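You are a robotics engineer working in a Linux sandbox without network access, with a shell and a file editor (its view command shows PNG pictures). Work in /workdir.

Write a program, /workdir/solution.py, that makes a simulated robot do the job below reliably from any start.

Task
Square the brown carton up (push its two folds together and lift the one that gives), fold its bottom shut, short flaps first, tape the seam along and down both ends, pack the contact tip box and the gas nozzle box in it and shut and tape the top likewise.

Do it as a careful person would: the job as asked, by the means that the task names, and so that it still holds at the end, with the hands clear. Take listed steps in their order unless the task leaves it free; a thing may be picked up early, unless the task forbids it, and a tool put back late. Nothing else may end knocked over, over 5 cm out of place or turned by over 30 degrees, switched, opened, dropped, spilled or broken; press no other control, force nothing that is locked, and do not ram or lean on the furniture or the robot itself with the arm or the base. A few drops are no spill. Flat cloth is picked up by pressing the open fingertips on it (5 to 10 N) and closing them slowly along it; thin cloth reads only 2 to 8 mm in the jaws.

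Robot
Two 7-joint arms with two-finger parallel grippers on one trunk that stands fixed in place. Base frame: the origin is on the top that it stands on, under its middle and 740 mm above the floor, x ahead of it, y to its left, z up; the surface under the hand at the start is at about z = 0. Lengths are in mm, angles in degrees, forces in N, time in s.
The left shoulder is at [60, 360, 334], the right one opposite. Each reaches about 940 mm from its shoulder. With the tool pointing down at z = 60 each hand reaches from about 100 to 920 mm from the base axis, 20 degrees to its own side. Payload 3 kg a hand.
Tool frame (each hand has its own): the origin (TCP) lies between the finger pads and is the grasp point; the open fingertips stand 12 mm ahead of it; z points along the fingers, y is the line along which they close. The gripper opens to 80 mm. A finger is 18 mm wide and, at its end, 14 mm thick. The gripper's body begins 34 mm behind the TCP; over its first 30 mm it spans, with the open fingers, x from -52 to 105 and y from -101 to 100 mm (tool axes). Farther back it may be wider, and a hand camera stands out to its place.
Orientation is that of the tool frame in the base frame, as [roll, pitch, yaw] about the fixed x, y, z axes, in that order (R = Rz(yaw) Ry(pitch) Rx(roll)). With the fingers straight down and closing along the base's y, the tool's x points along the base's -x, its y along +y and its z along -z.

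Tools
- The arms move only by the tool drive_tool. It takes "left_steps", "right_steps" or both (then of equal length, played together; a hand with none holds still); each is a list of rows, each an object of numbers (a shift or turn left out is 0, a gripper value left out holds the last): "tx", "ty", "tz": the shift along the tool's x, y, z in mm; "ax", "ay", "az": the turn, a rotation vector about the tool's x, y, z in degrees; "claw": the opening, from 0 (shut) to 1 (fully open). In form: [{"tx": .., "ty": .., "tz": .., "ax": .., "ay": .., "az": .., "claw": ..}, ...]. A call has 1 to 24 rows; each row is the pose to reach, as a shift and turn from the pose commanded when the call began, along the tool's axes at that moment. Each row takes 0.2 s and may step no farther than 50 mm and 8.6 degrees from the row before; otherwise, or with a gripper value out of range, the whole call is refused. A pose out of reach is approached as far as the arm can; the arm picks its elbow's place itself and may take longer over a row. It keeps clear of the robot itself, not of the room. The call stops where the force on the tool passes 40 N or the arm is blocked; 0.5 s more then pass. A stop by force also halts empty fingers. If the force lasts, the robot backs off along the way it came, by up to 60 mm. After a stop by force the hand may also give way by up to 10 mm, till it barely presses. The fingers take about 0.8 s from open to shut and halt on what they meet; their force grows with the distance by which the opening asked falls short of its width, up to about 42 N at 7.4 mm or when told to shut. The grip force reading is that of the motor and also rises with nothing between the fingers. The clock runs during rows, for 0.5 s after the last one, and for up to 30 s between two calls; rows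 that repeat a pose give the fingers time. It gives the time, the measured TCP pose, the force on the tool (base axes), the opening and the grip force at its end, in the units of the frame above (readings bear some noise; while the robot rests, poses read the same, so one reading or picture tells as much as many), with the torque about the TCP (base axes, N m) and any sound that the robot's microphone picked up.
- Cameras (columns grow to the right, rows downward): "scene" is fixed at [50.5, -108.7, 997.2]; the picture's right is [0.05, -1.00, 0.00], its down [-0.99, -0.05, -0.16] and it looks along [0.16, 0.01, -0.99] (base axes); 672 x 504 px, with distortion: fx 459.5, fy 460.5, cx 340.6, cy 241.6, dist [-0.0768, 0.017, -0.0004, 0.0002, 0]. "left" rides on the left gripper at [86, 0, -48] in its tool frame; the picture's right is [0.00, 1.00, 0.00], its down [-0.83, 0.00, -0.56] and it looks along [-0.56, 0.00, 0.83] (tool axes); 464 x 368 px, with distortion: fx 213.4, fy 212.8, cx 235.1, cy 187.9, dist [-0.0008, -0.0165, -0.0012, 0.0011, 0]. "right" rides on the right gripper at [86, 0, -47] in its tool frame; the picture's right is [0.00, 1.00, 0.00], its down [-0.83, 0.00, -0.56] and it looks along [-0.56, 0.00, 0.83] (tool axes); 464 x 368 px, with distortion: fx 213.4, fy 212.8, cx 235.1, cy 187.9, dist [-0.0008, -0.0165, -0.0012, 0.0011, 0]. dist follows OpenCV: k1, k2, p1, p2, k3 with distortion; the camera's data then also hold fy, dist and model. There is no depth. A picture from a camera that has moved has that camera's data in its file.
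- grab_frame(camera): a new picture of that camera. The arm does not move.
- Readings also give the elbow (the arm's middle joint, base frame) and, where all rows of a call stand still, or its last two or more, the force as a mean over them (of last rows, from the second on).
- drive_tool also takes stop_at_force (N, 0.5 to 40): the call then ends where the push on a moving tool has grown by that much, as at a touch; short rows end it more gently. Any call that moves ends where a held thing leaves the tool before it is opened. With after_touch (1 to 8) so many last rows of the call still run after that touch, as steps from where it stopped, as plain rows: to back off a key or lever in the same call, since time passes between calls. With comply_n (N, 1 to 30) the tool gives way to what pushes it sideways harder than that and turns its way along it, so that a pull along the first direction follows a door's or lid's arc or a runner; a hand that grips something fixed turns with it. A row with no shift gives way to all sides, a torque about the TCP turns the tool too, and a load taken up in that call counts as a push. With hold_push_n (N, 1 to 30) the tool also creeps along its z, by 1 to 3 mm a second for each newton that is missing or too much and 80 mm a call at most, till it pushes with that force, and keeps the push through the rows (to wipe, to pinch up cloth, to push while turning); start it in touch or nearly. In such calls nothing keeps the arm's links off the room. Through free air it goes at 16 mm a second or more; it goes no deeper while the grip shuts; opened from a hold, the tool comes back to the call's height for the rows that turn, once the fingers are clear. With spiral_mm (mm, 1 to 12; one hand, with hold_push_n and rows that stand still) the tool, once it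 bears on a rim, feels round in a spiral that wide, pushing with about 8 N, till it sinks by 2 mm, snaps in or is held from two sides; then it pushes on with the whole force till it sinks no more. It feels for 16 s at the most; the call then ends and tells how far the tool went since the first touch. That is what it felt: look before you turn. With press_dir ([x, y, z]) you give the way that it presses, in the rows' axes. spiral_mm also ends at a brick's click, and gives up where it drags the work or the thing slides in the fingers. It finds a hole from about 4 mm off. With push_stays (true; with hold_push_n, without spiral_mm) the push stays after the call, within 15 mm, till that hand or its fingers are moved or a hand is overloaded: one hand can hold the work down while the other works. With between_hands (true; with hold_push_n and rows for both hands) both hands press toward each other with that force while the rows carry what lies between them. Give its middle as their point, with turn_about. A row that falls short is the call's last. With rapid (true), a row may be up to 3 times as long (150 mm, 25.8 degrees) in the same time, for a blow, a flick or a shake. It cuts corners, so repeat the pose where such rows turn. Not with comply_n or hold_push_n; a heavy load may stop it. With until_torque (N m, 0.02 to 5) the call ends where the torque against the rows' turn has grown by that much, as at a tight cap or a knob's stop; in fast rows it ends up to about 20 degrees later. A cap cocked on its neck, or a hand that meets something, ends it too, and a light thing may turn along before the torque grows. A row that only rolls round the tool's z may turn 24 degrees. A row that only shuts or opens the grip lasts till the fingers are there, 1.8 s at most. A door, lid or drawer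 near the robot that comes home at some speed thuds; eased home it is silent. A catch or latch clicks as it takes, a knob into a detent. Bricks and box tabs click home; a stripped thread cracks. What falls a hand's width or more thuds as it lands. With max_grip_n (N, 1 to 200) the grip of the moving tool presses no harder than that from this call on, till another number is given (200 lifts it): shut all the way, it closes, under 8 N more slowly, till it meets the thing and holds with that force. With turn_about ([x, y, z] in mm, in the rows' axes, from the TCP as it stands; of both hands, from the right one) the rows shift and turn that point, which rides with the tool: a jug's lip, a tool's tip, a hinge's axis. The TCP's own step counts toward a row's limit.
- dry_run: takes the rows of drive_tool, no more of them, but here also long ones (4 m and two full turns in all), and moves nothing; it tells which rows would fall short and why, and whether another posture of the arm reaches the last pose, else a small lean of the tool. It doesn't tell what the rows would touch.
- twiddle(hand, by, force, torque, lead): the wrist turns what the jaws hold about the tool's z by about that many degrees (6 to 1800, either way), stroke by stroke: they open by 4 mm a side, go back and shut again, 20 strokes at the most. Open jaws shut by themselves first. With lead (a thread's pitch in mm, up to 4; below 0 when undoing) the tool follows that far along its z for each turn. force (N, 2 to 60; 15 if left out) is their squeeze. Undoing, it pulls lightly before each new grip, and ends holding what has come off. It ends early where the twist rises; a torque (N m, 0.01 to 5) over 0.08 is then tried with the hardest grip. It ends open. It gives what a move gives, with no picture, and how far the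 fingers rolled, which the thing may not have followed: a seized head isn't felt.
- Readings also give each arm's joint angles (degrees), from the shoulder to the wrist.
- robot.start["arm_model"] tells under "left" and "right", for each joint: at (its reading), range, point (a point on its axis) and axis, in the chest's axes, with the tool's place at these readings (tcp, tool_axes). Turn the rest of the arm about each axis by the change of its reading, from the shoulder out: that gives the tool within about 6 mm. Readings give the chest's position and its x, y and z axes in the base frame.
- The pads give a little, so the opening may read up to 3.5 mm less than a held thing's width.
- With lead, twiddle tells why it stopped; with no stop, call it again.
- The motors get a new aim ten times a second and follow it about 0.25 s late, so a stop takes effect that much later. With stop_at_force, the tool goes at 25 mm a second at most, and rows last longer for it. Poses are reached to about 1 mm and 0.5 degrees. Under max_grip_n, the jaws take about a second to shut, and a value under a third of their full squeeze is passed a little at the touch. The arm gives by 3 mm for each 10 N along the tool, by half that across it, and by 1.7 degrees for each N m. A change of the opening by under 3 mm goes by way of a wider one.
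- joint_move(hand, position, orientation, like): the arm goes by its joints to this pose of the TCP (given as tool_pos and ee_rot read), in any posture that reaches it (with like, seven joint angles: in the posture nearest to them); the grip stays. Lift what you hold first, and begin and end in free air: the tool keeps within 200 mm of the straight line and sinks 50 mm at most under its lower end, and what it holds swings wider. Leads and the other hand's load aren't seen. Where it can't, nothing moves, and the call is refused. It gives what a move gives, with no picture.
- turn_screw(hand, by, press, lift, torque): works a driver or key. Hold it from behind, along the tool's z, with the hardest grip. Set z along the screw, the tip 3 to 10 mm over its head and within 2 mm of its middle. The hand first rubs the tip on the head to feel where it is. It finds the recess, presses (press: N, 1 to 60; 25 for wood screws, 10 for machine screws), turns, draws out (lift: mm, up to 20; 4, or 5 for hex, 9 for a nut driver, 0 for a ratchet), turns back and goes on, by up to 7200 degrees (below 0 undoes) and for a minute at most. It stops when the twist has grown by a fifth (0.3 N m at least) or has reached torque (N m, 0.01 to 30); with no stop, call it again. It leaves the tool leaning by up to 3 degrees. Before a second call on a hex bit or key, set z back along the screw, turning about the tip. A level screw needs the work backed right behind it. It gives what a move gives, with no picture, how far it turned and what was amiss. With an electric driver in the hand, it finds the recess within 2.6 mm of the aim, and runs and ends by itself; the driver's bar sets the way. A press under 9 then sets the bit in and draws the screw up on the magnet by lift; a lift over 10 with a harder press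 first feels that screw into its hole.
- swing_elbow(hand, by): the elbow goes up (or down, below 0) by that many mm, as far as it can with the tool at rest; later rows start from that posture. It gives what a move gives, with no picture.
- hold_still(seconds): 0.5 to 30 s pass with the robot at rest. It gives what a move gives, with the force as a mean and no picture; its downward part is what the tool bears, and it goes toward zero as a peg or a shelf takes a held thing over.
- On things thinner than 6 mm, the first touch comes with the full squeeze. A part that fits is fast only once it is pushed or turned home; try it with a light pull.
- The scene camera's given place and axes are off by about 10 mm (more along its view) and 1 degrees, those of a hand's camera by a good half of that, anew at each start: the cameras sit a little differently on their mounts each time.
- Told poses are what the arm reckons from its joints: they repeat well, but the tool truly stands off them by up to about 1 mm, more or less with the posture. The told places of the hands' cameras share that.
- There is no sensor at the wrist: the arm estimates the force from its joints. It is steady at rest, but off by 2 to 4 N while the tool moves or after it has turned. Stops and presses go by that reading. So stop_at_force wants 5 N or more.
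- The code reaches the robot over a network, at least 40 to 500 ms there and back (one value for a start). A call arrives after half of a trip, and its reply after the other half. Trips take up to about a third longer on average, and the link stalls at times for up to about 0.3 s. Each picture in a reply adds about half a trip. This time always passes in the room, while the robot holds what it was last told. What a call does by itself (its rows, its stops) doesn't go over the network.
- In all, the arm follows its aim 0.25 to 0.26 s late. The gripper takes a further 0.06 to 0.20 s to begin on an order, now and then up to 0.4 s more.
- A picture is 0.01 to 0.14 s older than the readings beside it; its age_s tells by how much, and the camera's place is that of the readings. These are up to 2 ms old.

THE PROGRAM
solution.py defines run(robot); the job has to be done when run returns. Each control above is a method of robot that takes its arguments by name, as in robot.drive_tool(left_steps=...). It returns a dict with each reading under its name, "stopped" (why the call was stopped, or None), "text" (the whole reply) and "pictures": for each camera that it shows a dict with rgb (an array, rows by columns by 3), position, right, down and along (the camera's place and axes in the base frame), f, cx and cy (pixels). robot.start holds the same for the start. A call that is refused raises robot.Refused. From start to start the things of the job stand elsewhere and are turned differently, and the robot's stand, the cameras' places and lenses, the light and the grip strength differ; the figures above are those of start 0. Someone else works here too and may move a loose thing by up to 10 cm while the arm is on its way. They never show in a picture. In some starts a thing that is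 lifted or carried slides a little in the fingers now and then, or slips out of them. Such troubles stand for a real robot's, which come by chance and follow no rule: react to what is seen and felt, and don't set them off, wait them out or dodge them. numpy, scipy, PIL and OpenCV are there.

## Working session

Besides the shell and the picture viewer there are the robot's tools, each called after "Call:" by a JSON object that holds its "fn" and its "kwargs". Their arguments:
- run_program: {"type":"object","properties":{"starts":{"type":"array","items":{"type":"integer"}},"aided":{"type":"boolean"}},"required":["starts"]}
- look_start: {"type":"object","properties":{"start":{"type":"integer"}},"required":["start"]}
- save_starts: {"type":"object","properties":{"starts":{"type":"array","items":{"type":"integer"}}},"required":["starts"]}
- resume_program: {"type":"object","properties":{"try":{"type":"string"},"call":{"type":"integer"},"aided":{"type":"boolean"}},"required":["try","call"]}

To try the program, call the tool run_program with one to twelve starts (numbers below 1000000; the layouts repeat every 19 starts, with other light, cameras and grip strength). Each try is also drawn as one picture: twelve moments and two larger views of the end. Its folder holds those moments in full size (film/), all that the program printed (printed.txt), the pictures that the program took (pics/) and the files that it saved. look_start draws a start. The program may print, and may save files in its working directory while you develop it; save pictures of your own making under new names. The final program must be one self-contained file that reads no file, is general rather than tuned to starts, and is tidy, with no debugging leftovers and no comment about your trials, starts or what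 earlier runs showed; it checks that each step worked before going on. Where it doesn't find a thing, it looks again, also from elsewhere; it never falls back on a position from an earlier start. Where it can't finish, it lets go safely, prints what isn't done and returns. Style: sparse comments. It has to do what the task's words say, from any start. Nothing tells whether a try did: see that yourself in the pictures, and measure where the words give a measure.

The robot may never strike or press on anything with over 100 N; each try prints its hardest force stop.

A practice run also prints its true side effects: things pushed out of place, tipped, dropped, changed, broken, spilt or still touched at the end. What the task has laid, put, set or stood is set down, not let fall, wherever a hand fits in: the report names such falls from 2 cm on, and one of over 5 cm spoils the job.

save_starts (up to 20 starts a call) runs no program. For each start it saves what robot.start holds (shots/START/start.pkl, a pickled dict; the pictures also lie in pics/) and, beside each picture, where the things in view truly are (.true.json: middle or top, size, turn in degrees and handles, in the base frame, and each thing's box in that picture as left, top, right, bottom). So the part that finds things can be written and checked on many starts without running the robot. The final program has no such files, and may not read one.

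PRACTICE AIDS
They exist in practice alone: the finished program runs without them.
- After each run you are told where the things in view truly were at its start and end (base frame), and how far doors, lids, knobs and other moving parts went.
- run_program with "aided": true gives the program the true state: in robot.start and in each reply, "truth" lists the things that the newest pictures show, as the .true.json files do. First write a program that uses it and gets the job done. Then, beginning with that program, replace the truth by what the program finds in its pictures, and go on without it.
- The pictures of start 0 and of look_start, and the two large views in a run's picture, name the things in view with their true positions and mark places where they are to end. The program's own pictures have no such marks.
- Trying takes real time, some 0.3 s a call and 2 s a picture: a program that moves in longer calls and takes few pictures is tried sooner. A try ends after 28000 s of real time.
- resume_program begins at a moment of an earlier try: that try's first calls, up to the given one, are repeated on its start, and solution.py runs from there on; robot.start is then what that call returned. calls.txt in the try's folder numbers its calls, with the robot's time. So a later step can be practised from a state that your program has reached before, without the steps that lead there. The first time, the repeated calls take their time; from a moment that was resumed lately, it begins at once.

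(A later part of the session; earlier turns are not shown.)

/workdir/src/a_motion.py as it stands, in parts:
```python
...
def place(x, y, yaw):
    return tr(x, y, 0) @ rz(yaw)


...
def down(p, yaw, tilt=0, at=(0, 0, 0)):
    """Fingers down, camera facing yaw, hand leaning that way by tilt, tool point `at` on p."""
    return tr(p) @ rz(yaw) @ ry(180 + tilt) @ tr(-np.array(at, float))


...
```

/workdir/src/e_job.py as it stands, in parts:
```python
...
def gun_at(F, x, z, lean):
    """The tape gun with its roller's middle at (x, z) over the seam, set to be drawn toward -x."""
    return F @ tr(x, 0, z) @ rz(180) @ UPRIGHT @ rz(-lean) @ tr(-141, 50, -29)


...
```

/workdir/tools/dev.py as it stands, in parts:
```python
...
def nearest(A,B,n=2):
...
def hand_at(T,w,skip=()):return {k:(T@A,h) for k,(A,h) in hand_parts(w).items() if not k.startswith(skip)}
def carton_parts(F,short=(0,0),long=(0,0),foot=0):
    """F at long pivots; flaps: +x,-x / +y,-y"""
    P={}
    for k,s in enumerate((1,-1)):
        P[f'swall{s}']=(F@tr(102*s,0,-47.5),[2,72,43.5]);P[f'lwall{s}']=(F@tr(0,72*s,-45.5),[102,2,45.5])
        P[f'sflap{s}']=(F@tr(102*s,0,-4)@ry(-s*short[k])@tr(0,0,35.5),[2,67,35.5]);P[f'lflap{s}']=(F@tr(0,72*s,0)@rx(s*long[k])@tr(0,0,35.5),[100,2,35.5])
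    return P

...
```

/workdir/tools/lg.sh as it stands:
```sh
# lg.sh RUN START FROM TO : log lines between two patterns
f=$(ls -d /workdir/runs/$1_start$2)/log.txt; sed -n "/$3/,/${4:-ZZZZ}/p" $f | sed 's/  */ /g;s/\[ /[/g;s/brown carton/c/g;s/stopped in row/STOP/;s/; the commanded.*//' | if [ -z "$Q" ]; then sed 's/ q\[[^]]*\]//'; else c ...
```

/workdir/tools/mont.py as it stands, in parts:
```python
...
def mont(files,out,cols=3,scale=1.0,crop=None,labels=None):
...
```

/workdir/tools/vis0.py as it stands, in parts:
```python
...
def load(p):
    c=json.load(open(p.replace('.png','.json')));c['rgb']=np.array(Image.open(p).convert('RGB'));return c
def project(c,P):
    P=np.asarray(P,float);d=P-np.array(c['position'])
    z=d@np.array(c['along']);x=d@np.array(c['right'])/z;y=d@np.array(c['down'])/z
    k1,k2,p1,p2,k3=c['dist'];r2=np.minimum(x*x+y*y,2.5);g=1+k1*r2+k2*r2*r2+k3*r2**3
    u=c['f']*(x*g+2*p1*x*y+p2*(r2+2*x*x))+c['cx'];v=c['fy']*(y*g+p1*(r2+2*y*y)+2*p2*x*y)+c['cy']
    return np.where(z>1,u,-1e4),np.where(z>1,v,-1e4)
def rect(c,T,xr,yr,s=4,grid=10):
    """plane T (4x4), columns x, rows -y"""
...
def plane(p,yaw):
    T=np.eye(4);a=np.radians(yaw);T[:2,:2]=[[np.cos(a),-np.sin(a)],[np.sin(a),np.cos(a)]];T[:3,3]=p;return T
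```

```bash
cd /workdir; grep "=====" runs/039_start13/log.txt; sed -n 1,3p runs/039_start13/calls.txt; ls runs/039_start13 | head -80; ls start0 start0/pics; ls shots/7 shots/7/pics
```

```text
===== find the things 0 16:24:27
===== bring the tape gun over 0 16:24:27
===== make room 0 16:24:27
===== square the carton 70 16:26:07
===== stand it bottom up 280 16:31:06
===== fold the bottom 310 16:31:51
===== tape the bottom 453 16:35:09
1 2.4 s joint_move
2 5.0 s joint_move
3 6.9 s drive_tool
calls.txt
film
film.png
log.txt
look001.pkl
look002.pkl
look003.pkl
look004.pkl
look005.pkl
look006.pkl
look007.pkl
look008.pkl
look009.pkl
look010.pkl
look011.pkl
look012.pkl
look013.pkl
look014.pkl
look015.pkl
look016.pkl
look017.pkl
look018.pkl
look019.pkl
look020.pkl
look021.pkl
look022.pkl
look023.pkl
look024.pkl
look025.pkl
look026.pkl
look027.pkl
look028.pkl
look029.pkl
look030.pkl
look031.pkl
look032.pkl
look033.pkl
look034.pkl
pics
printed.txt
solution.py
start0:
pics

start0/pics:
000_left.json
000_left.png
000_right.json
000_right.png
000_scene.json
000_scene.png
shots/7:
pics
start.pkl

shots/7/pics:
000_left.json
000_left.png
000_left.true.json
000_right.json
000_right.png
000_right.true.json
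000_scene.json
000_scene.png
000_scene.true.json
```

```bash
cd /workdir; cat tools/vis0.py tools/mont.py tools/layouts.py; python3 - <<'E'
import pickle,glob
for f in sorted(glob.glob('runs/039_start13/look*.pkl')):
    d=pickle.load(open(f,'rb'));print(f[-7:-4],d['what'],list(d['pics']),d['stance'],round(d['now']['time']))
d=pickle.load(open('runs/039_start13/look033.pkl','rb'))
for k,v in d['truth'].items():print(k,v)
E
```

```text
import numpy as np, json, cv2
from PIL import Image
def load(p):
    c=json.load(open(p.replace('.png','.json')));c['rgb']=np.array(Image.open(p).convert('RGB'));return c
def project(c,P):
    P=np.asarray(P,float);d=P-np.array(c['position'])
    z=d@np.array(c['along']);x=d@np.array(c['right'])/z;y=d@np.array(c['down'])/z
    k1,k2,p1,p2,k3=c['dist'];r2=np.minimum(x*x+y*y,2.5);g=1+k1*r2+k2*r2*r2+k3*r2**3
    u=c['f']*(x*g+2*p1*x*y+p2*(r2+2*x*x))+c['cx'];v=c['fy']*(y*g+p1*(r2+2*y*y)+2*p2*x*y)+c['cy']
    return np.where(z>1,u,-1e4),np.where(z>1,v,-1e4)
def rect(c,T,xr,yr,s=4,grid=10):
    """plane T (4x4), columns x, rows -y"""
    xs=np.arange(xr[0],xr[1],1/s);ys=np.arange(yr[1],yr[0],-1/s);X,Y=np.meshgrid(xs,ys)
    P=T[:3,3]+X[...,None]*T[:3,0]+Y[...,None]*T[:3,1]
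    u,v=project(c,P);im=cv2.remap(c['rgb'],u.astype('f4'),v.astype('f4'),cv2.INTER_CUBIC)
    if grid:
        o=im.copy()
        for x in range(int(np.ceil(xr[0]/grid))*grid,xr[1],grid):
            k=int((x-xr[0])*s);cv2.line(o,(k,0),(k,len(ys)),(255,255,255),1)
            if x%(2*grid)==0:cv2.putText(im,str(x),(k+1,len(ys)-4),0,.4,(255,255,0))
        for y in range(int(np.ceil(yr[0]/grid))*grid,yr[1],grid):
            k=int((yr[1]-y)*s);cv2.line(o,(0,k),(len(xs),k),(255,255,255),1)
            if y%(2*grid)==0:cv2.putText(im,str(y),(2,k-1),0,.4,(255,255,0))
        im=cv2.addWeighted(im,.8,o,.2,0)
    return im
def plane(p,yaw):
    T=np.eye(4);a=np.radians(yaw);T[:2,:2]=[[np.cos(a),-np.sin(a)],[np.sin(a),np.cos(a)]];T[:3,3]=p;return T
import sys
from PIL import Image, ImageDraw
def mont(files,out,cols=3,scale=1.0,crop=None,labels=None):
    ims=[Image.open(f).convert('RGB') if isinstance(f,str) else Image.fromarray(f) for f in files]
    if crop: ims=[i.crop(crop) for i in ims]
    ims=[i.resize((int(i.width*scale),int(i.height*scale)),Image.LANCZOS) for i in ims]
    w=max(i.width for i in ims);h=max(i.height for i in ims)
    rows=(len(ims)+cols-1)//cols
    M=Image.new('RGB',(w*cols,h*rows))
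    for k,i in enumerate(ims):
        d=ImageDraw.Draw(i); t=labels[k] if labels else (files[k][-40:] if isinstance(files[k],str) else str(k))
        d.rectangle((0,0,6*len(t)+4,12),fill='black'); d.text((2,0),t,fill='yellow')
        M.paste(i,((k%cols)*w,(k//cols)*h))
    M.save(out)
if __name__=='__main__':
    mont(sys.argv[4:],sys.argv[1],int(sys.argv[2]),float(sys.argv[3]))
import json,glob
def layout(n):
    o={}
    for f in sorted(glob.glob(f'/workdir/shots/{n}/pics/*.true.json')):
        d=json.load(open(f))
        for t in (d if isinstance(d,list) else d.get('things',d)): o.setdefault(t['name'],t)
    return o
if __name__=='__main__':
    for n in range(19):
        o=layout(n)
        print(n,*[f"{k.replace('brown carton','c').replace(' box','').replace('red tape ','')}({(t.get('centre')or t['top'])[0]:.0f},{(t.get('centre')or t['top'])[1]:.0f},{t.get('yaw',0):.0f})" for k,t in o.items() if 'flap' not in k and 'wall' not in k and k!='brown carton'])
001 contact tip box ['left'] flat 9
002 hold ['left'] flat 24
003 gas nozzle box ['right'] flat 46
004 hold ['right'] flat 64
005 brown carton ['right', 'scene'] flat 78
006 brown carton ['scene', 'left', 'right'] flat 102
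007 brown carton ['left', 'right'] flat 117
008 brown carton ['scene', 'left', 'right'] flat 143
009 brown carton ['right', 'scene'] flat 150
010 brown carton ['scene', 'left', 'right'] flat 166
011 brown carton ['left', 'right'] flat 180
012 brown carton ['scene', 'left', 'right'] flat 206
013 brown carton ['right', 'scene'] flat 214
014 brown carton ['scene', 'left', 'right'] flat 228
015 brown carton ['left', 'right'] flat 244
016 brown carton ['scene', 'left', 'right'] lying 280
017 brown carton ['scene'] lying 290
018 brown carton ['scene', 'left', 'right'] bottom up 310
019 brown carton ['right', 'scene'] bottom up 314
020 brown carton ['scene', 'left', 'right'] bottom up 328
021 brown carton ['left', 'scene'] bottom up 332
022 brown carton ['scene', 'left', 'right'] bottom up 346
023 brown carton ['scene', 'left', 'right'] bottom up 389
024 brown carton ['scene', 'left', 'right'] bottom up 432
025 brown carton ['left', 'scene'] bottom up 437
026 brown carton ['scene', 'left', 'right'] bottom up 453
027 red tape gun ['left'] bottom up 466
028 hold ['left', 'scene'] bottom up 495
029 hold ['left', 'scene'] bottom up 517
030 hold ['left', 'scene'] bottom up 529
031 hold ['left', 'scene'] bottom up 536
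032 hold ['left', 'scene'] bottom up 555
033 brown carton ['scene', 'left', 'right'] bottom up 568
034 red tape gun ['left'] bottom up 577
brown carton {'name': 'brown carton', 'centre': [315.0, 180.0, 117.0], 'size': [200.0, 91.0, 4.0], 'yaw': 113.0, 'tilt': 90, 'foot_top_z': [71.0, 162.0]}
contact tip box {'name': 'contact tip box', 'centre': [121.0, -121.0, 14.0], 'size': [70.0, 45.0, 28.0], 'yaw': 90.0, 'tilt': 0, 'foot_top_z': [0.0, 28.0]}
brown carton inside {'name': 'brown carton inside', 'top': [249.0, 152.0, 156.0], 'size': [188.0, 128.0], 'yaw': 113.0}
gas nozzle box {'name': 'gas nozzle box', 'centre': [345.0, -400.0, 18.0], 'size': [90.0, 35.0, 35.0], 'yaw': -180.0, 'tilt': 0, 'foot_top_z': [0.0, 35.0]}
brown carton front bottom flap {'name': 'brown carton front bottom flap', 'centre': [282.0, 166.0, 162.0], 'handles': [[270.0, 125.0, 162.0]], 'moves': 'turns', 'axis': [0.4, -0.92, 0.0], 'pivot': [315.0, 180.0, 162.0], 'now': 90.2, 'shut_open': [90.0, 0.0]}
brown carton right bottom flap {'name': 'brown carton right bottom flap', 'centre': [223.0, 212.0, 158.0], 'handles': [[254.0, 196.0, 158.0]], 'moves': 'turns', 'axis': [0.92, 0.4, 0.0], 'pivot': [208.0, 245.0, 158.0], 'now': 89.8, 'shut_open': [90.0, 0.0]}
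brown carton back bottom flap {'name': 'brown carton back bottom flap', 'centre': [216.0, 137.0, 162.0], 'handles': [[228.0, 178.0, 162.0]], 'moves': 'turns', 'axis': [-0.4, 0.92, 0.0], 'pivot': [183.0, 123.0, 162.0], 'now': 90.2, 'shut_open': [90.0, 0.0]}
brown carton left bottom flap {'name': 'brown carton left bottom flap', 'centre': [275.0, 91.0, 158.0], 'handles': [[244.0, 107.0, 158.0]], 'moves': 'turns', 'axis': [-0.92, -0.4, 0.0], 'pivot': [289.0, 58.0, 158.0], 'now': 89.8, 'shut_open': [90.0, 0.0]}
brown carton right wall {'name': 'brown carton right wall', 'centre': [208.0, 245.0, 117.0], 'moves': 'turns', 'axis': [0.0, 0.0, 1.0], 'pivot': [273.0, 271.0, 117.0], 'now': 89.9, 'shut_open': [90.0, 0.0]}
brown carton left wall {'name': 'brown carton left wall', 'centre': [289.0, 58.0, 117.0], 'moves': 'turns', 'axis': [0.0, 0.0, 1.0], 'pivot': [224.0, 32.0, 117.0], 'now': 89.9, 'shut_open': [90.0, 0.0]}
brown carton front top flap {'name': 'brown carton front top flap', 'centre': [314.0, 180.0, 35.0], 'handles': [[314.0, 180.0, 8.0]], 'moves': 'turns', 'axis': [-0.4, 0.92, 0.0], 'pivot': [315.0, 180.0, 71.0], 'now': 1.3, 'shut_open': [90.0, 0.0]}
brown carton back wall {'name': 'brown carton back wall', 'centre': [183.0, 123.0, 117.0], 'moves': 'turns', 'axis': [0.0, 0.0, 1.0], 'pivot': [145.0, 216.0, 117.0], 'now': 90.1, 'shut_open': [90.0, 0.0]}
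brown carton left top flap {'name': 'brown carton left top flap', 'centre': [289.0, 58.0, 39.0], 'handles': [[289.0, 58.0, 12.0]], 'moves': 'turns', 'axis': [0.92, 0.4, 0.0], 'pivot': [289.0, 58.0, 75.0], 'now': 0.0, 'shut_open': [90.0, 0.0]}
red tape gun {'name': 'red tape gun', 'centre': [322.0, 509.0, 29.0], 'size': [307.0, 125.0, 58.0], 'yaw': 170.0, 'tilt': 0, 'foot_top_z': [0.0, 58.0], 'handles': [[417.0, 509.0, 29.0]]}
brown carton back top flap {'name': 'brown carton back top flap', 'centre': [183.0, 123.0, 35.0], 'handles': [[182.0, 123.0, 8.0]], 'moves': 'turns', 'axis': [0.4, -0.92, 0.0], 'pivot': [183.0, 123.0, 71.0], 'now': -0.4, 'shut_open': [90.0, 0.0]}
brown carton right top flap {'name': 'brown carton right top flap', 'centre': [208.0, 245.0, 39.0], 'handles': [[208.0, 245.0, 12.0]], 'moves': 'turns', 'axis': [-0.92, -0.4, 0.0], 'pivot': [208.0, 245.0, 75.0], 'now': -0.1, 'shut_open': [90.0, 0.0]}
```

```bash
cd /workdir; cat > /tmp/g.py <<'E'
import pickle,sys,numpy as np
sys.path.insert(0,'tools')
from vis0 import *
from mont import mont
d=pickle.load(open('runs/039_start13/look034.pkl','rb'));c=d['pics']['left'];g=d['truth']['red tape gun']
a=rect(c,plane([*g['centre'][:2],50],g['yaw']),(-60,180),(-90,80),3)
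d2=pickle.load(open('runs/039_start13/look031.pkl','rb'))
b=cv2.resize(np.asarray(d2['pics']['left']['rgb'],'u1'),None,fx=1.4,fy=1.4)
e=cv2.resize(np.asarray(d2['pics']['scene']['rgb'],'u1'),None,fx=1.05,fy=1.05)
mont([a,cv2.resize(np.asarray(c['rgb'],'u1'),None,fx=1.4,fy=1.4),b,e],'v/a.png',2)
E
python3 /tmp/g.py; python3 - <<'E'
import pickle,sys,numpy as np,cv2
sys.path.insert(0,'/workdir/tools')
from mont import mont
import glob
print(glob.glob('/workdir/runs/039_start13/film/*'))
E
```

```text
['/workdir/runs/039_start13/film/01_36s.png', '/workdir/runs/039_start13/film/06_290s.png', '/workdir/runs/039_start13/film/10_536s.png', '/workdir/runs/039_start13/film/08_432s.png', '/workdir/runs/039_start13/film/03_127s.png', '/workdir/runs/039_start13/film/05_228s.png', '/workdir/runs/039_start13/film/11_585s.png', '/workdir/runs/039_start13/film/02_74s.png', '/workdir/runs/039_start13/film/00_0s.png', '/workdir/runs/039_start13/film/04_166s.png', '/workdir/runs/039_start13/film/09_495s.png', '/workdir/runs/039_start13/film/07_346s.png']
```

View /workdir/v/a.png

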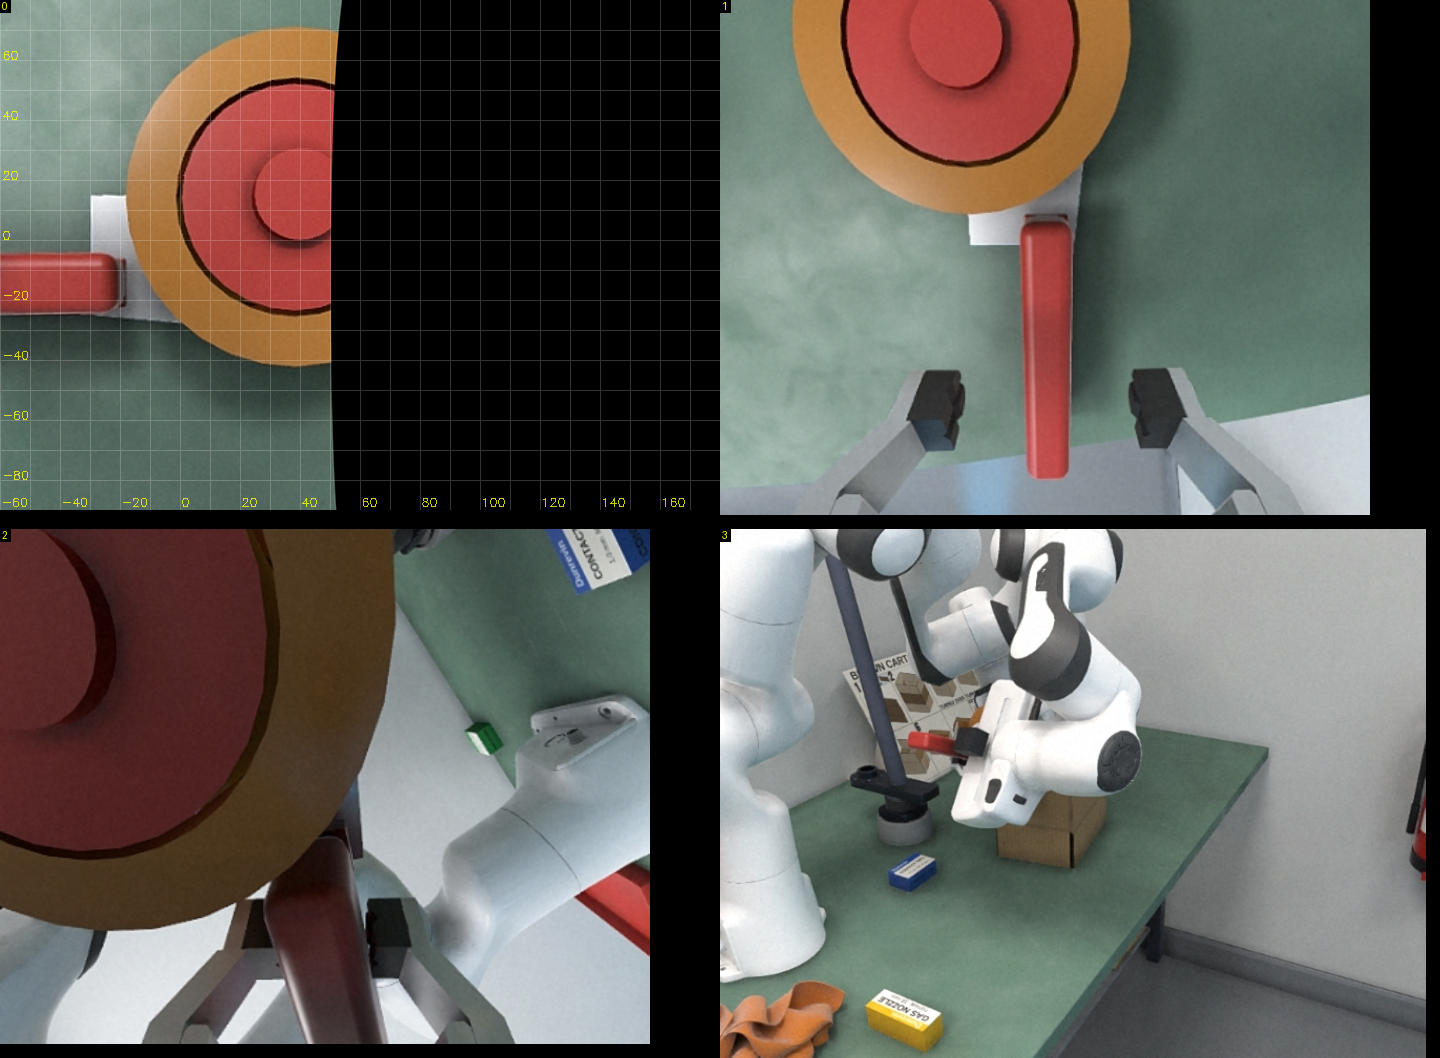

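```bash
cd /workdir; cat > /tmp/g.py <<'E'
import pickle,sys,glob,numpy as np
sys.path.insert(0,'tools')
from vis0 import *
from mont import mont
# find the pictures where the gun's nose is nearest and in view
best=[]
for f in glob.glob('runs/039*/look*.pkl'):
    d=pickle.load(open(f,'rb'));g=d['truth'].get('red tape gun')
    if not g or g['tilt']!=0:continue
    T=plane([*g['centre'][:2],29],g['yaw']);p=T[:3,3]+T[:3,:3]@[135,-35,0]
    for k,c in d['pics'].items():
        u,v=project(c,p)
        if 40<u<c['rgb'].shape[1]-40 and 40<v<c['rgb'].shape[0]-40:best.append((np.linalg.norm(p-c['position'])/c['f'],f,k))
for n in range(19):
    for k in('left','right','scene'):
        t=json.load(open(f'shots/{n}/pics/000_{k}.true.json'));t=t if isinstance(t,list) else t['things']
        g=[x for x in t if x['name']=='red tape gun']
        if g:
            g=g[0];c=load(f'shots/{n}/pics/000_{k}.png');T=plane([*g['centre'][:2],29],g['yaw']);p=T[:3,3]+T[:3,:3]@[135,-35,0];u,v=project(c,p)
            if 40<u<c['rgb'].shape[1]-40 and 40<v<c['rgb'].shape[0]-40:best.append((np.linalg.norm(p-np.array(c['position']))/c['f'],n,k))
best.sort(key=lambda b:b[0]);print(best[:6])
E
python3 /tmp/g.py; ls v pics | head -60; ls runs | tr '\n' ' '
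```

```text
[(np.float64(1.1525051901814252), 'runs/039_start2/look004.pkl', 'left'), (np.float64(1.624280305032802), 'runs/039_start0/look003.pkl', 'right'), (np.float64(2.011809170394191), 'runs/039_start0/look003.pkl', 'left'), (np.float64(2.107110529153863), 17, 'scene'), (np.float64(2.1266000032602195), 'runs/039_start1/look017.pkl', 'scene'), (np.float64(2.1266000032602195), 'runs/039_start1/look008.pkl', 'scene')]
pics:

v:
a.png
b.png
002_start17 003_start17 004_start17 005_start17 006_start17 007_start9 008_start9 009_start9 010_start18 011_start7 012_start7 013_start7 014_start7 015_start7 016_start7 017_start7 018_start7 019_start7 020_start7 021_start7 022_start7 023_start7 024_start7 025_start7 026_start7 027_start7 028_start7 029_start7 030_start7 031_start7 032_start7 033_start7 034_start7 035_start7 036_start7 037_start2 037_start7 038_start10 038_start12 038_start14 038_start15 038_start18 038_start3 038_start5 038_start6 039_start0 039_start1 039_start13 039_start2 039_start7 
```

View /workdir/runs/039_start13/film/10_536s.png

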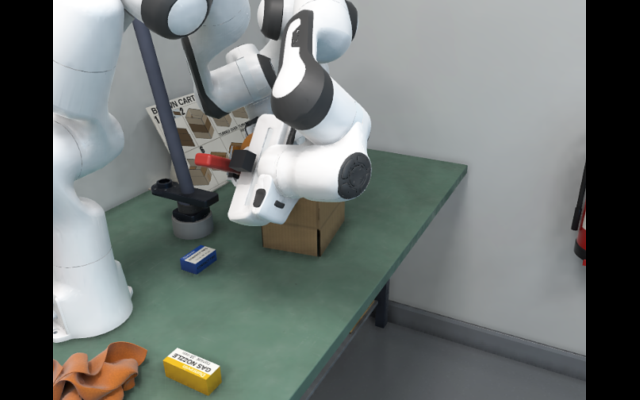

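```bash
cd /workdir; cat > /tmp/g.py <<'E'
import pickle,sys,glob,numpy as np
sys.path.insert(0,'tools')
from vis0 import *
from mont import mont
d=pickle.load(open('runs/039_start2/look004.pkl','rb'));c=d['pics']['left'];g=d['truth']['red tape gun'];print(g)
a=rect(c,plane([*g['centre'][:2],52],g['yaw']),(-40,180),(-90,80),3.2)
b=rect(c,plane([*g['centre'][:2],3],g['yaw']),(-40,180),(-90,80),3.2)
mont([a,b],'v/a.png',2)
E
python3 /tmp/g.py; cat > /tmp/h.py <<'E'
exec(open('/workdir/tools/dev.py').read())
F=place(300,80,90)@tr(0,0,162)
hold=down([-52,-18,30],180,20)
C=carton_parts(F,(90,90),(90,90))
for a in ((110,-48,95),(75,11.5,80),(-95,10,45),(-111,2,40),(-111,-25,40),(-111,-48,40),(-111,-48,25),(-111,-48,62)):
    T=gun_at(F,*a)@hold
    print(a,T[:3,3],nearest(hand_at(T,22),C))
E
python3 /tmp/h.py
```

```text
{'name': 'red tape gun', 'centre': [520.0, 241.0, 29.0], 'size': [307.0, 125.0, 58.0], 'yaw': 90.0, 'tilt': 0, 'foot_top_z': [0.0, 58.0], 'handles': [[538.0, 147.0, 29.0]]}
(110, -48, 95) [301.  238.7 303.5] [(135, 'body', 'lflap-1'), (135, 'body2', 'lflap-1')]
(75, 11.5, 80) [301.  153.  369.1] [(179, 'body', 'lflap-1'), (179, 'body2', 'lflap-1')]
(-95, 10, 45) [ 301.  -128.8  331.1] []
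(-111, 2, 40) [ 301.  -158.3  312.6] []
(-111, -25, 40) [ 301.  -158.3  285.6] []
(-111, -48, 40) [ 301.  -158.3  262.6] [(161, 'body', 'swall-1')]
(-111, -48, 25) [ 301.  -192.4  224.6] [(172, 'body', 'swall-1')]
(-111, -48, 62) [301.  -93.4 299.4] [(145, 'body', 'lflap-1'), (145, 'body2', 'lflap-1')]
```

View /workdir/v/a.png

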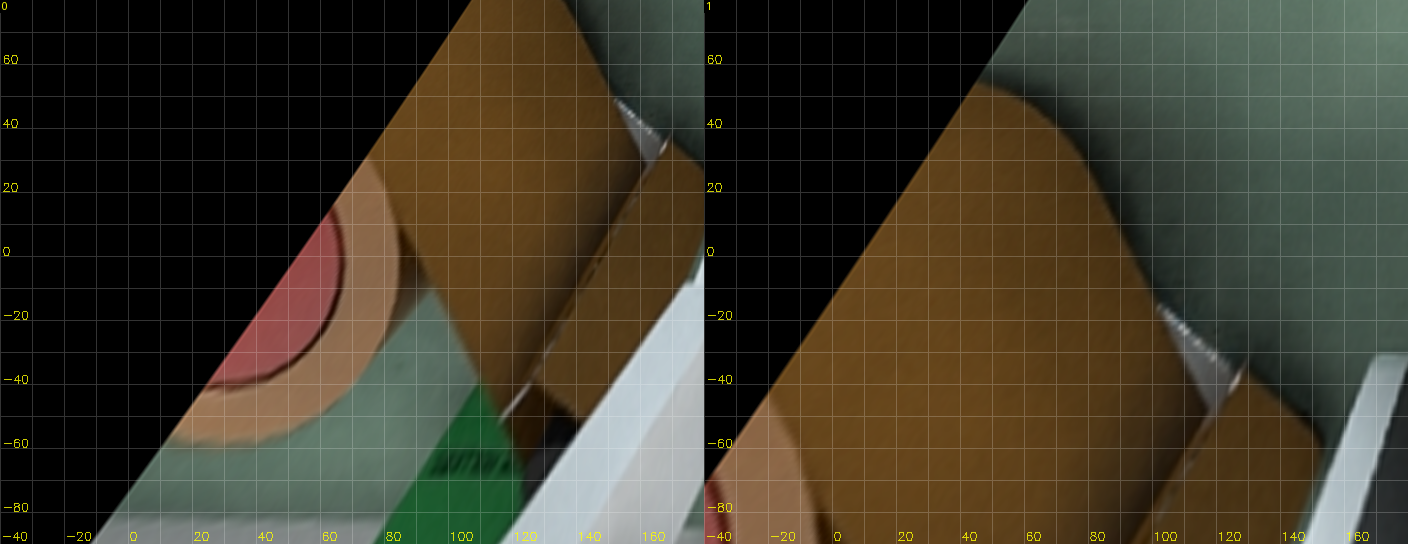

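```bash
cd /workdir; ls runs/007_start9/pics runs/008_start9/pics runs/010_start18/pics | grep png | tr '\n' ' '; python3 tools/mont.py v/a.png 4 0.8 $(ls runs/007_start9/pics/*left.png | head -8)
```

```text
000_left.png 000_right.png 000_scene.png 002_right.png 005_right.png 007_right.png 010_right.png 012_right.png 015_right.png 000_left.png 000_right.png 000_scene.png 006_left.png 009_left.png 011_left.png 000_left.png 000_right.png 000_scene.png 
```

View /workdir/v/a.png

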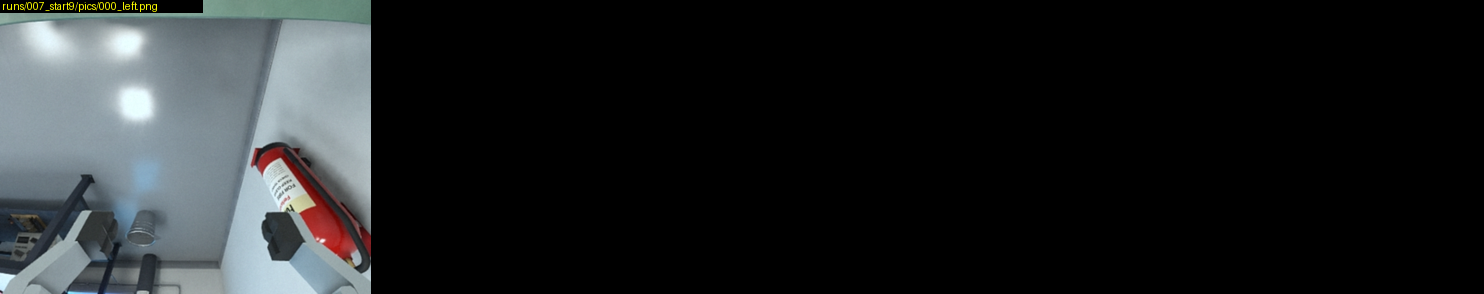

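```bash
cd /workdir; python3 tools/mont.py v/a.png 3 1.15 runs/008_start9/pics/0{06,09,11}_left.png $(ls runs/009_start9/pics/*left.png | tail -3)
```

```text
(no output)
```

View /workdir/v/a.png

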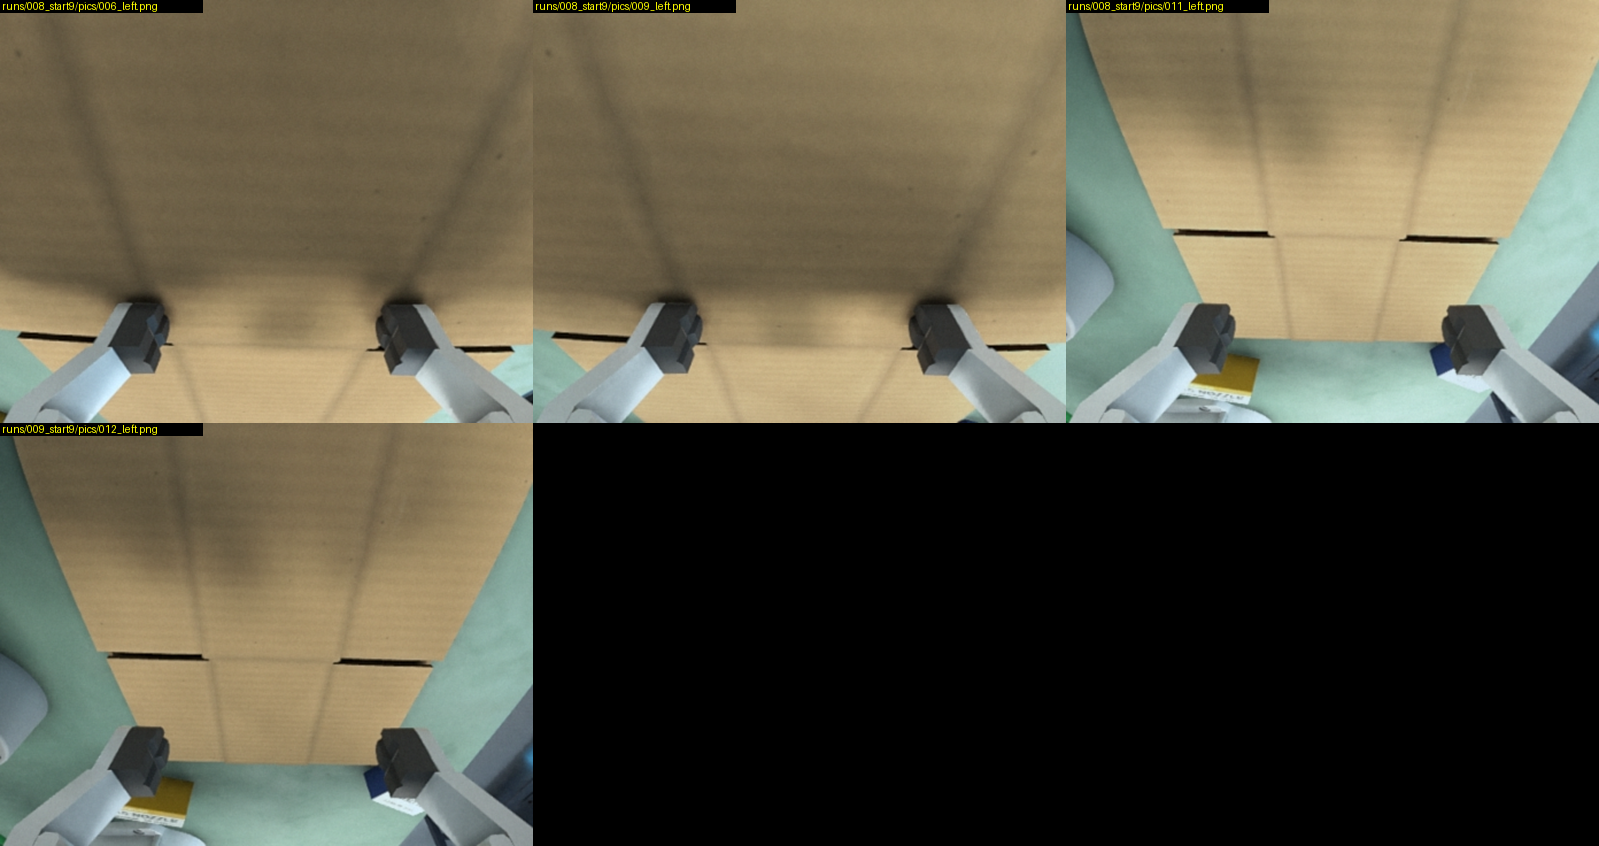

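```bash
cd /workdir; ls runs/00[2-6]_start17/pics/ | grep png | tr '\n' ' '; python3 tools/mont.py v/a.png 5 0.65 $(ls runs/00[2-4]_start17/pics/*left.png | grep -v /000_ | head -15)
```

```text
000_left.png 000_right.png 000_scene.png 008_scene.png 000_left.png 000_right.png 000_scene.png 003_left.png 005_left.png 007_left.png 009_left.png 011_left.png 014_left.png 016_left.png 018_left.png 020_left.png 022_left.png 000_left.png 000_right.png 000_scene.png 012_scene.png 014_right.png 016_right.png 019_right.png 021_right.png 024_right.png 000_left.png 000_right.png 000_scene.png 006_right.png 015_right.png 021_right.png 022_scene.png 000_left.png 000_right.png 000_scene.png 010_right.png 017_right.png 023_right.png 029_right.png 036_right.png 037_scene.png 
```

View /workdir/v/a.png

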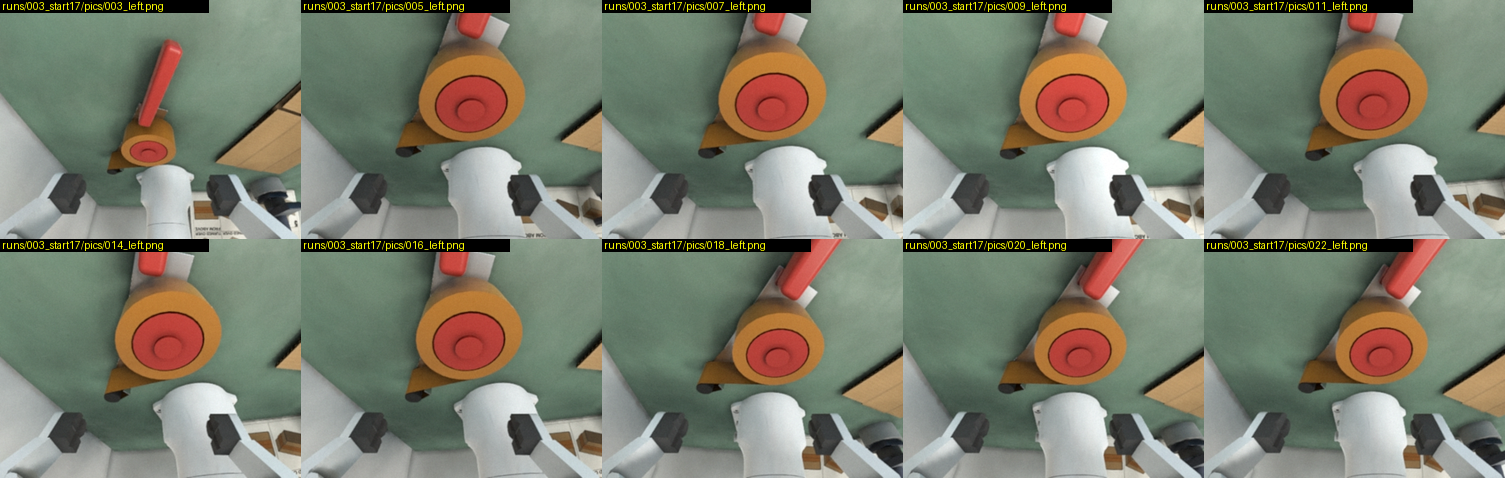

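```bash
cd /workdir; python3 tools/mont.py v/a.png 4 0.85 $(ls runs/00[4-6]_start17/pics/*right.png | grep -v /000_ | head -12)
```

```text
(no output)
```

View /workdir/v/a.png

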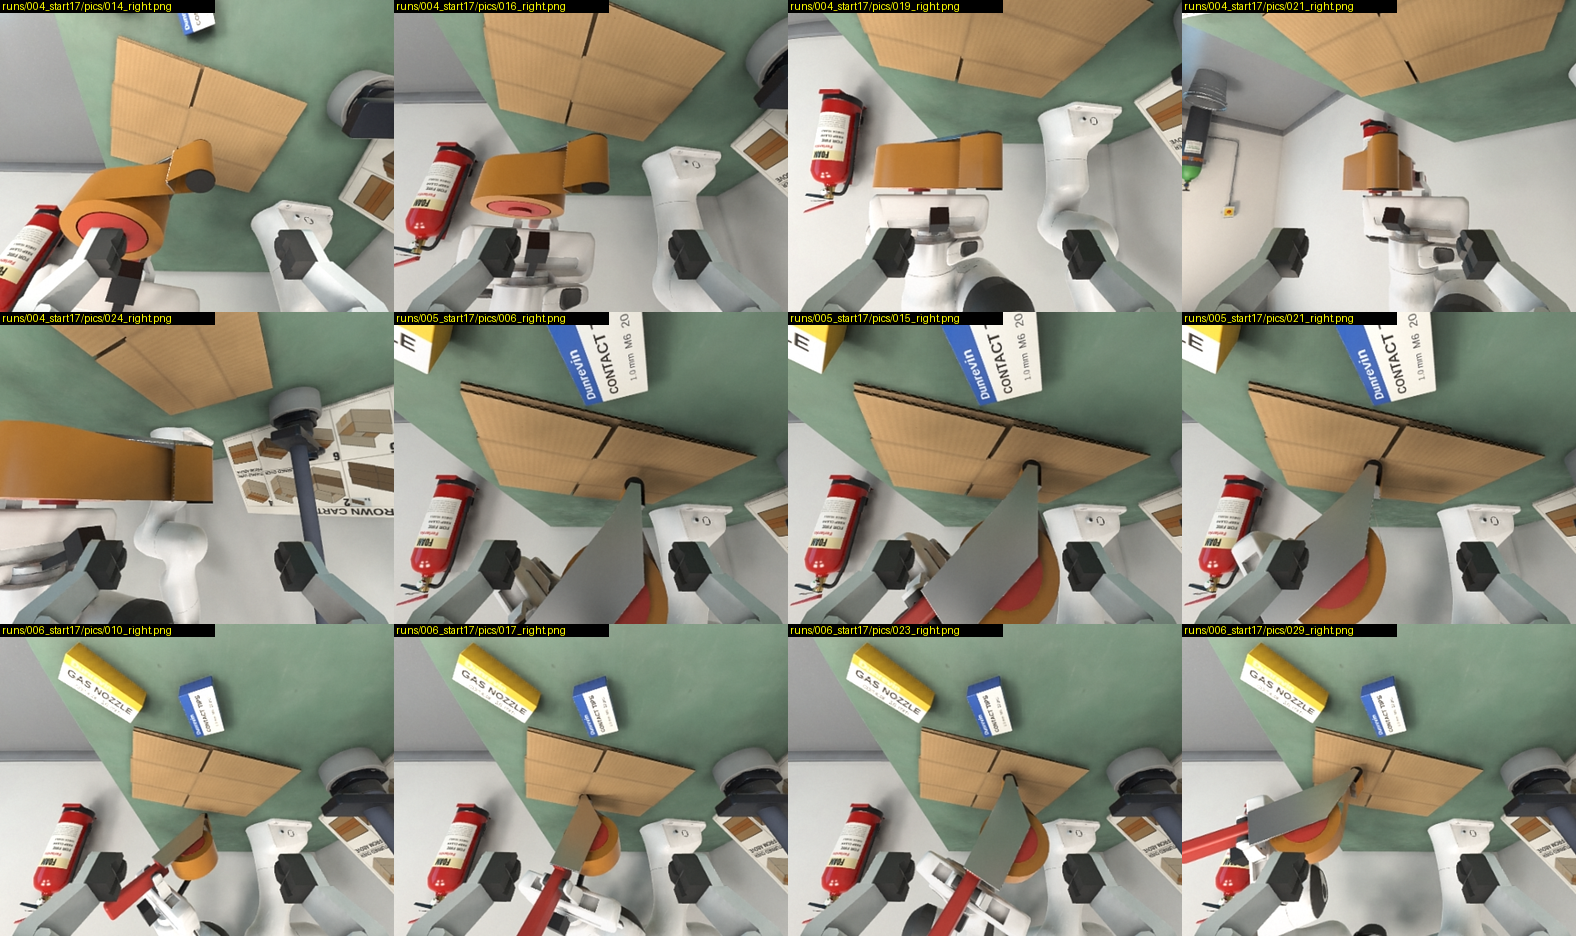

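```bash
cd /workdir; for s in 13 7 2 1; do echo "--- $s"; W=170 bash tools/lg.sh 039 $s "square the carton" "stand it" | grep -A13 "square_script" | grep -v "^--" | grep -E "square_script|FAIL|STOP" | head -8; done; W=170 bash tools/lg.sh 039 13 "square the carton" "stand it" | tail -32
```

```text
--- 13
 > square_script [] 7 l[-21 -45 85 167 62 48 -80] m7 c31 r[57 13 -37 145 -156 -26 82] m7 c66 0.3s
126 FAIL l p[286 153 116] lag[0. 0. 0.] 0.0d F[1 0 2] w80 STOP 22 (right hand): the force on the tool passed its limit at 40 N (the readings ar
126 FAIL r p[313 -162 14] lag[0. 0. 0.] 0.0d F[0 -6 -2] w80 STOP 22 (right hand): the force on the tool passed its limit at 40 N (the readings ar
 > square_script [] 6 l[-17 -40 82 169 58 45 -74] m5 c41 r[52 13 -32 144 -158 -27 82] m6 c66 0.2s
190 FAIL l p[285 151 123] lag[0. 0. 0.] 0.0d F[1 3 1] w80 STOP 24 (right hand): the force on the tool passed its limit at 40 N (the readings ar
190 FAIL r p[314 -153 14] lag[0. 0. 0.] 0.0d F[1 -4 -3] w80 STOP 24 (right hand): the force on the tool passed its limit at 40 N (the readings ar
 > square_script [] 6 l[-18 -39 82 169 57 43 -74] m5 c42 r[54 12 -34 145 -158 -26 82] m6 c66 0.2s
--- 7
--- 2
 > square_script [] 6 l[58 14 -39 144 -154 -28 76] m5 c53 r[-17 -43 83 169 61 47 -74] m5 c40 0.3s
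194 FAIL l p[318 163 14] lag[0. 0. 0.] 0.0d F[4 7 1] w80 STOP 22 (left hand): the force on the tool passed its limit at 40 N (the readings are
194 FAIL r p[280 -151 116] lag[0. 0. 0.] 0.0d F[1 0 -2] w80 STOP 22 (left hand): the force on the tool passed its limit at 40 N (the readings are
 > square_script [] 6 l[60 14 -41 144 -153 -27 76] m6 c54 r[-18 -40 82 168 58 45 -74] m6 c43 0.3s
291 FAIL l p[308 124 15] lag[0. 0. 0.] 0.0d F[3 5 2] w80 STOP 5 (left hand): the force on the tool passed its limit at 40 N (the readings are 
291 FAIL r p[291 -151 141] lag[0. 0. 0.] 0.0d F[1 0 -1] w80 STOP 5 (left hand): the force on the tool passed its limit at 40 N (the readings are 
 > square_script [] 6 l[59 14 -41 144 -153 -27 76] m6 c53 r[-18 -40 82 168 58 45 -74] m6 c43 0.4s
394 FAIL l p[317 163 14] lag[0. 0. 0.] 0.0d F[4 6 1] w80 STOP 22 (left hand): the force on the tool passed its limit at 40 N (the readings are
--- 1
 > square_script [] 6 l[-19 -45 84 168 62 48 -80] m6 c35 r[63 12 -42 147 -155 -26 82] m7 c61 0.3s
79 FAIL l p[276 154 93] lag[0. 0. 0.] 0.0d F[-1 1 1] w80 STOP 18 (right hand): the force on the tool passed its limit at 40 N (the readings ar
79 FAIL r p[305 -179 13] lag[0. 0. 0.] 0.0d F[-1 -2 -1] w80 STOP 18 (right hand): the force on the tool passed its limit at 40 N (the readings ar
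 > square_script [] 4 l[-21 -45 83 171 63 46 -86] m3 c31 r[68 12 -43 146 -154 -26 88] m7 c60 0.4s
108 FAIL l p[284 169 116] lag[0. 0. 0.] 0.0d F[-3 1 0] w80 STOP 22 (right hand): the force on the tool passed its limit at 40 N (the readings ar
108 FAIL r p[299 -144 14] lag[0. 0. 0.] 0.0d F[-1 -2 -2] w80 STOP 22 (right hand): the force on the tool passed its limit at 40 N (the readings ar
 > square_script [] 5 l[-16 -40 81 169 58 44 -74] m5 c39 r[56 12 -36 146 -157 -26 82] m7 c61 0.3s
167 FAIL l p[280 150 125] lag[0. 0. 0.] 0.0d F[-2 -1 1] w80 STOP 24 (right hand): the force on the tool passed its limit at 40 N (the readings ar
211 r p[406 -214 230] lag[-0. -0.4 0. ] 0.0d F[0 -2 -1] w80 
 see c flat [295.9 33.7] 95.0 [0. 0. 0. 0.] left wall=13 right wall=13
215 r p[295 33 40] lag[-0.6 -0.4 -0.5] 0.2d F[-1 -2 -1] w80 
217 r p[296 34 25] lag[0. 0.5 1.7] 0.1d F[-1 -3 6] w80 
218 r p[296 34 25] lag[0.1 0.6 2.4] 0.2d F[-1 -3 6] w80 
220 r p[296 -24 24] lag[-1. 1.3 2.2] 0.4d F[0 1 5] w80 
221 r p[296 -26 142] lag[-0.6 -0.5 0.5] 0.2d F[0 -1 -2] w80 
222 r p[297 -25 141] lag[-0.4 -0.4 0.1] 0.1d F[0 0 -1] w80 
225 l p[533 402 400] lag[0. 0.3 0.3] 0.1d F[-1 -2 0] w80 
 see c flat [295.3 -25.7] 98.0 [0. 0. 0. 0.] left wall=4 right wall=4
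 > square_script [] 6 l[-18 -39 82 169 57 43 -74] m5 c42 r[54 12 -34 145 -158 -26 82] m6 c66 0.2s
230 l p[407 166 230] lag[0. 0.1 -0. ] 0.2d F[2 0 0] w80 
230 r p[407 -216 230] lag[-0. 0. -0.1] 0.2d F[0 -1 -2] w80 
 see c flat [295.3 -25.7] 98.0 [0. 0. 0. 0.] left wall=4 right wall=4
245 l p[268 166 35] lag[0. 0.2 0.2] 0.3d F[1 0 2] w80 
245 r p[322 -219 29] lag[-0.1 0.2 0.1] 0.1d F[-1 -2 -1] w80 
247 l p[268 165 20] lag[-0.1 0. -0.2] 0.3d F[0 -1 0] w80 
247 r p[323 -218 14] lag[0.6 0.2 0.4] 0.1d F[0 -1 -2] w80 
248 l p[270 149 21] lag[-0.4 0.9 0.5] 0.2d F[1 2 2] w80 
248 r p[321 -204 13] lag[0.3 -1. -0.2] 0.1d F[1 -5 -2] w80 
257 l p[297 137 154] lag[-0.1 0.3 0.5] 0.1d F[0 3 5] w80 
257 r p[298 -72 26] lag[0.7 -0.1 0.1] 0.4d F[1 -6 -2] w80 
259 l p[297 121 150] lag[0.4 -0.2 1.1] 0.3d F[2 0 3] w80 
259 r p[297 -88 28] lag[-0.2 -0.1 -0.5] 0.3d F[-1 -2 -2] w80 
261 r p[297 -153 104] lag[0. -0.1 -0.3] 0.1d F[0 -3 -2] w80 
263 l p[297 65 125] lag[-0.2 0.5 0.3] 0.2d F[0 0 4] w80 
265 l p[298 60 120] lag[0. 0. 0.] 0.0d F[2 0 3] w80 STOP 6 (left hand): the force on the tool changed by as much as was asked; the comman
270 l p[294 161 213] lag[-2.5 -1.5 -0.3] 0.5d F[1 -3 0] w80 
271 l p[294 161 213] lag[-2.5 -1.6 -0.5] 0.5d F[1 -4 -1] w80 
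274 r p[297 -156 104] lag[0. -2.5 -1.1] 0.6d F[-1 -1 -1] w80 
 see c lying [251.6 37.8] 90.5 [0. 0. 0. 0.] left wall=81 right wall=81
===== stand it bottom up 280 16:31:06
```

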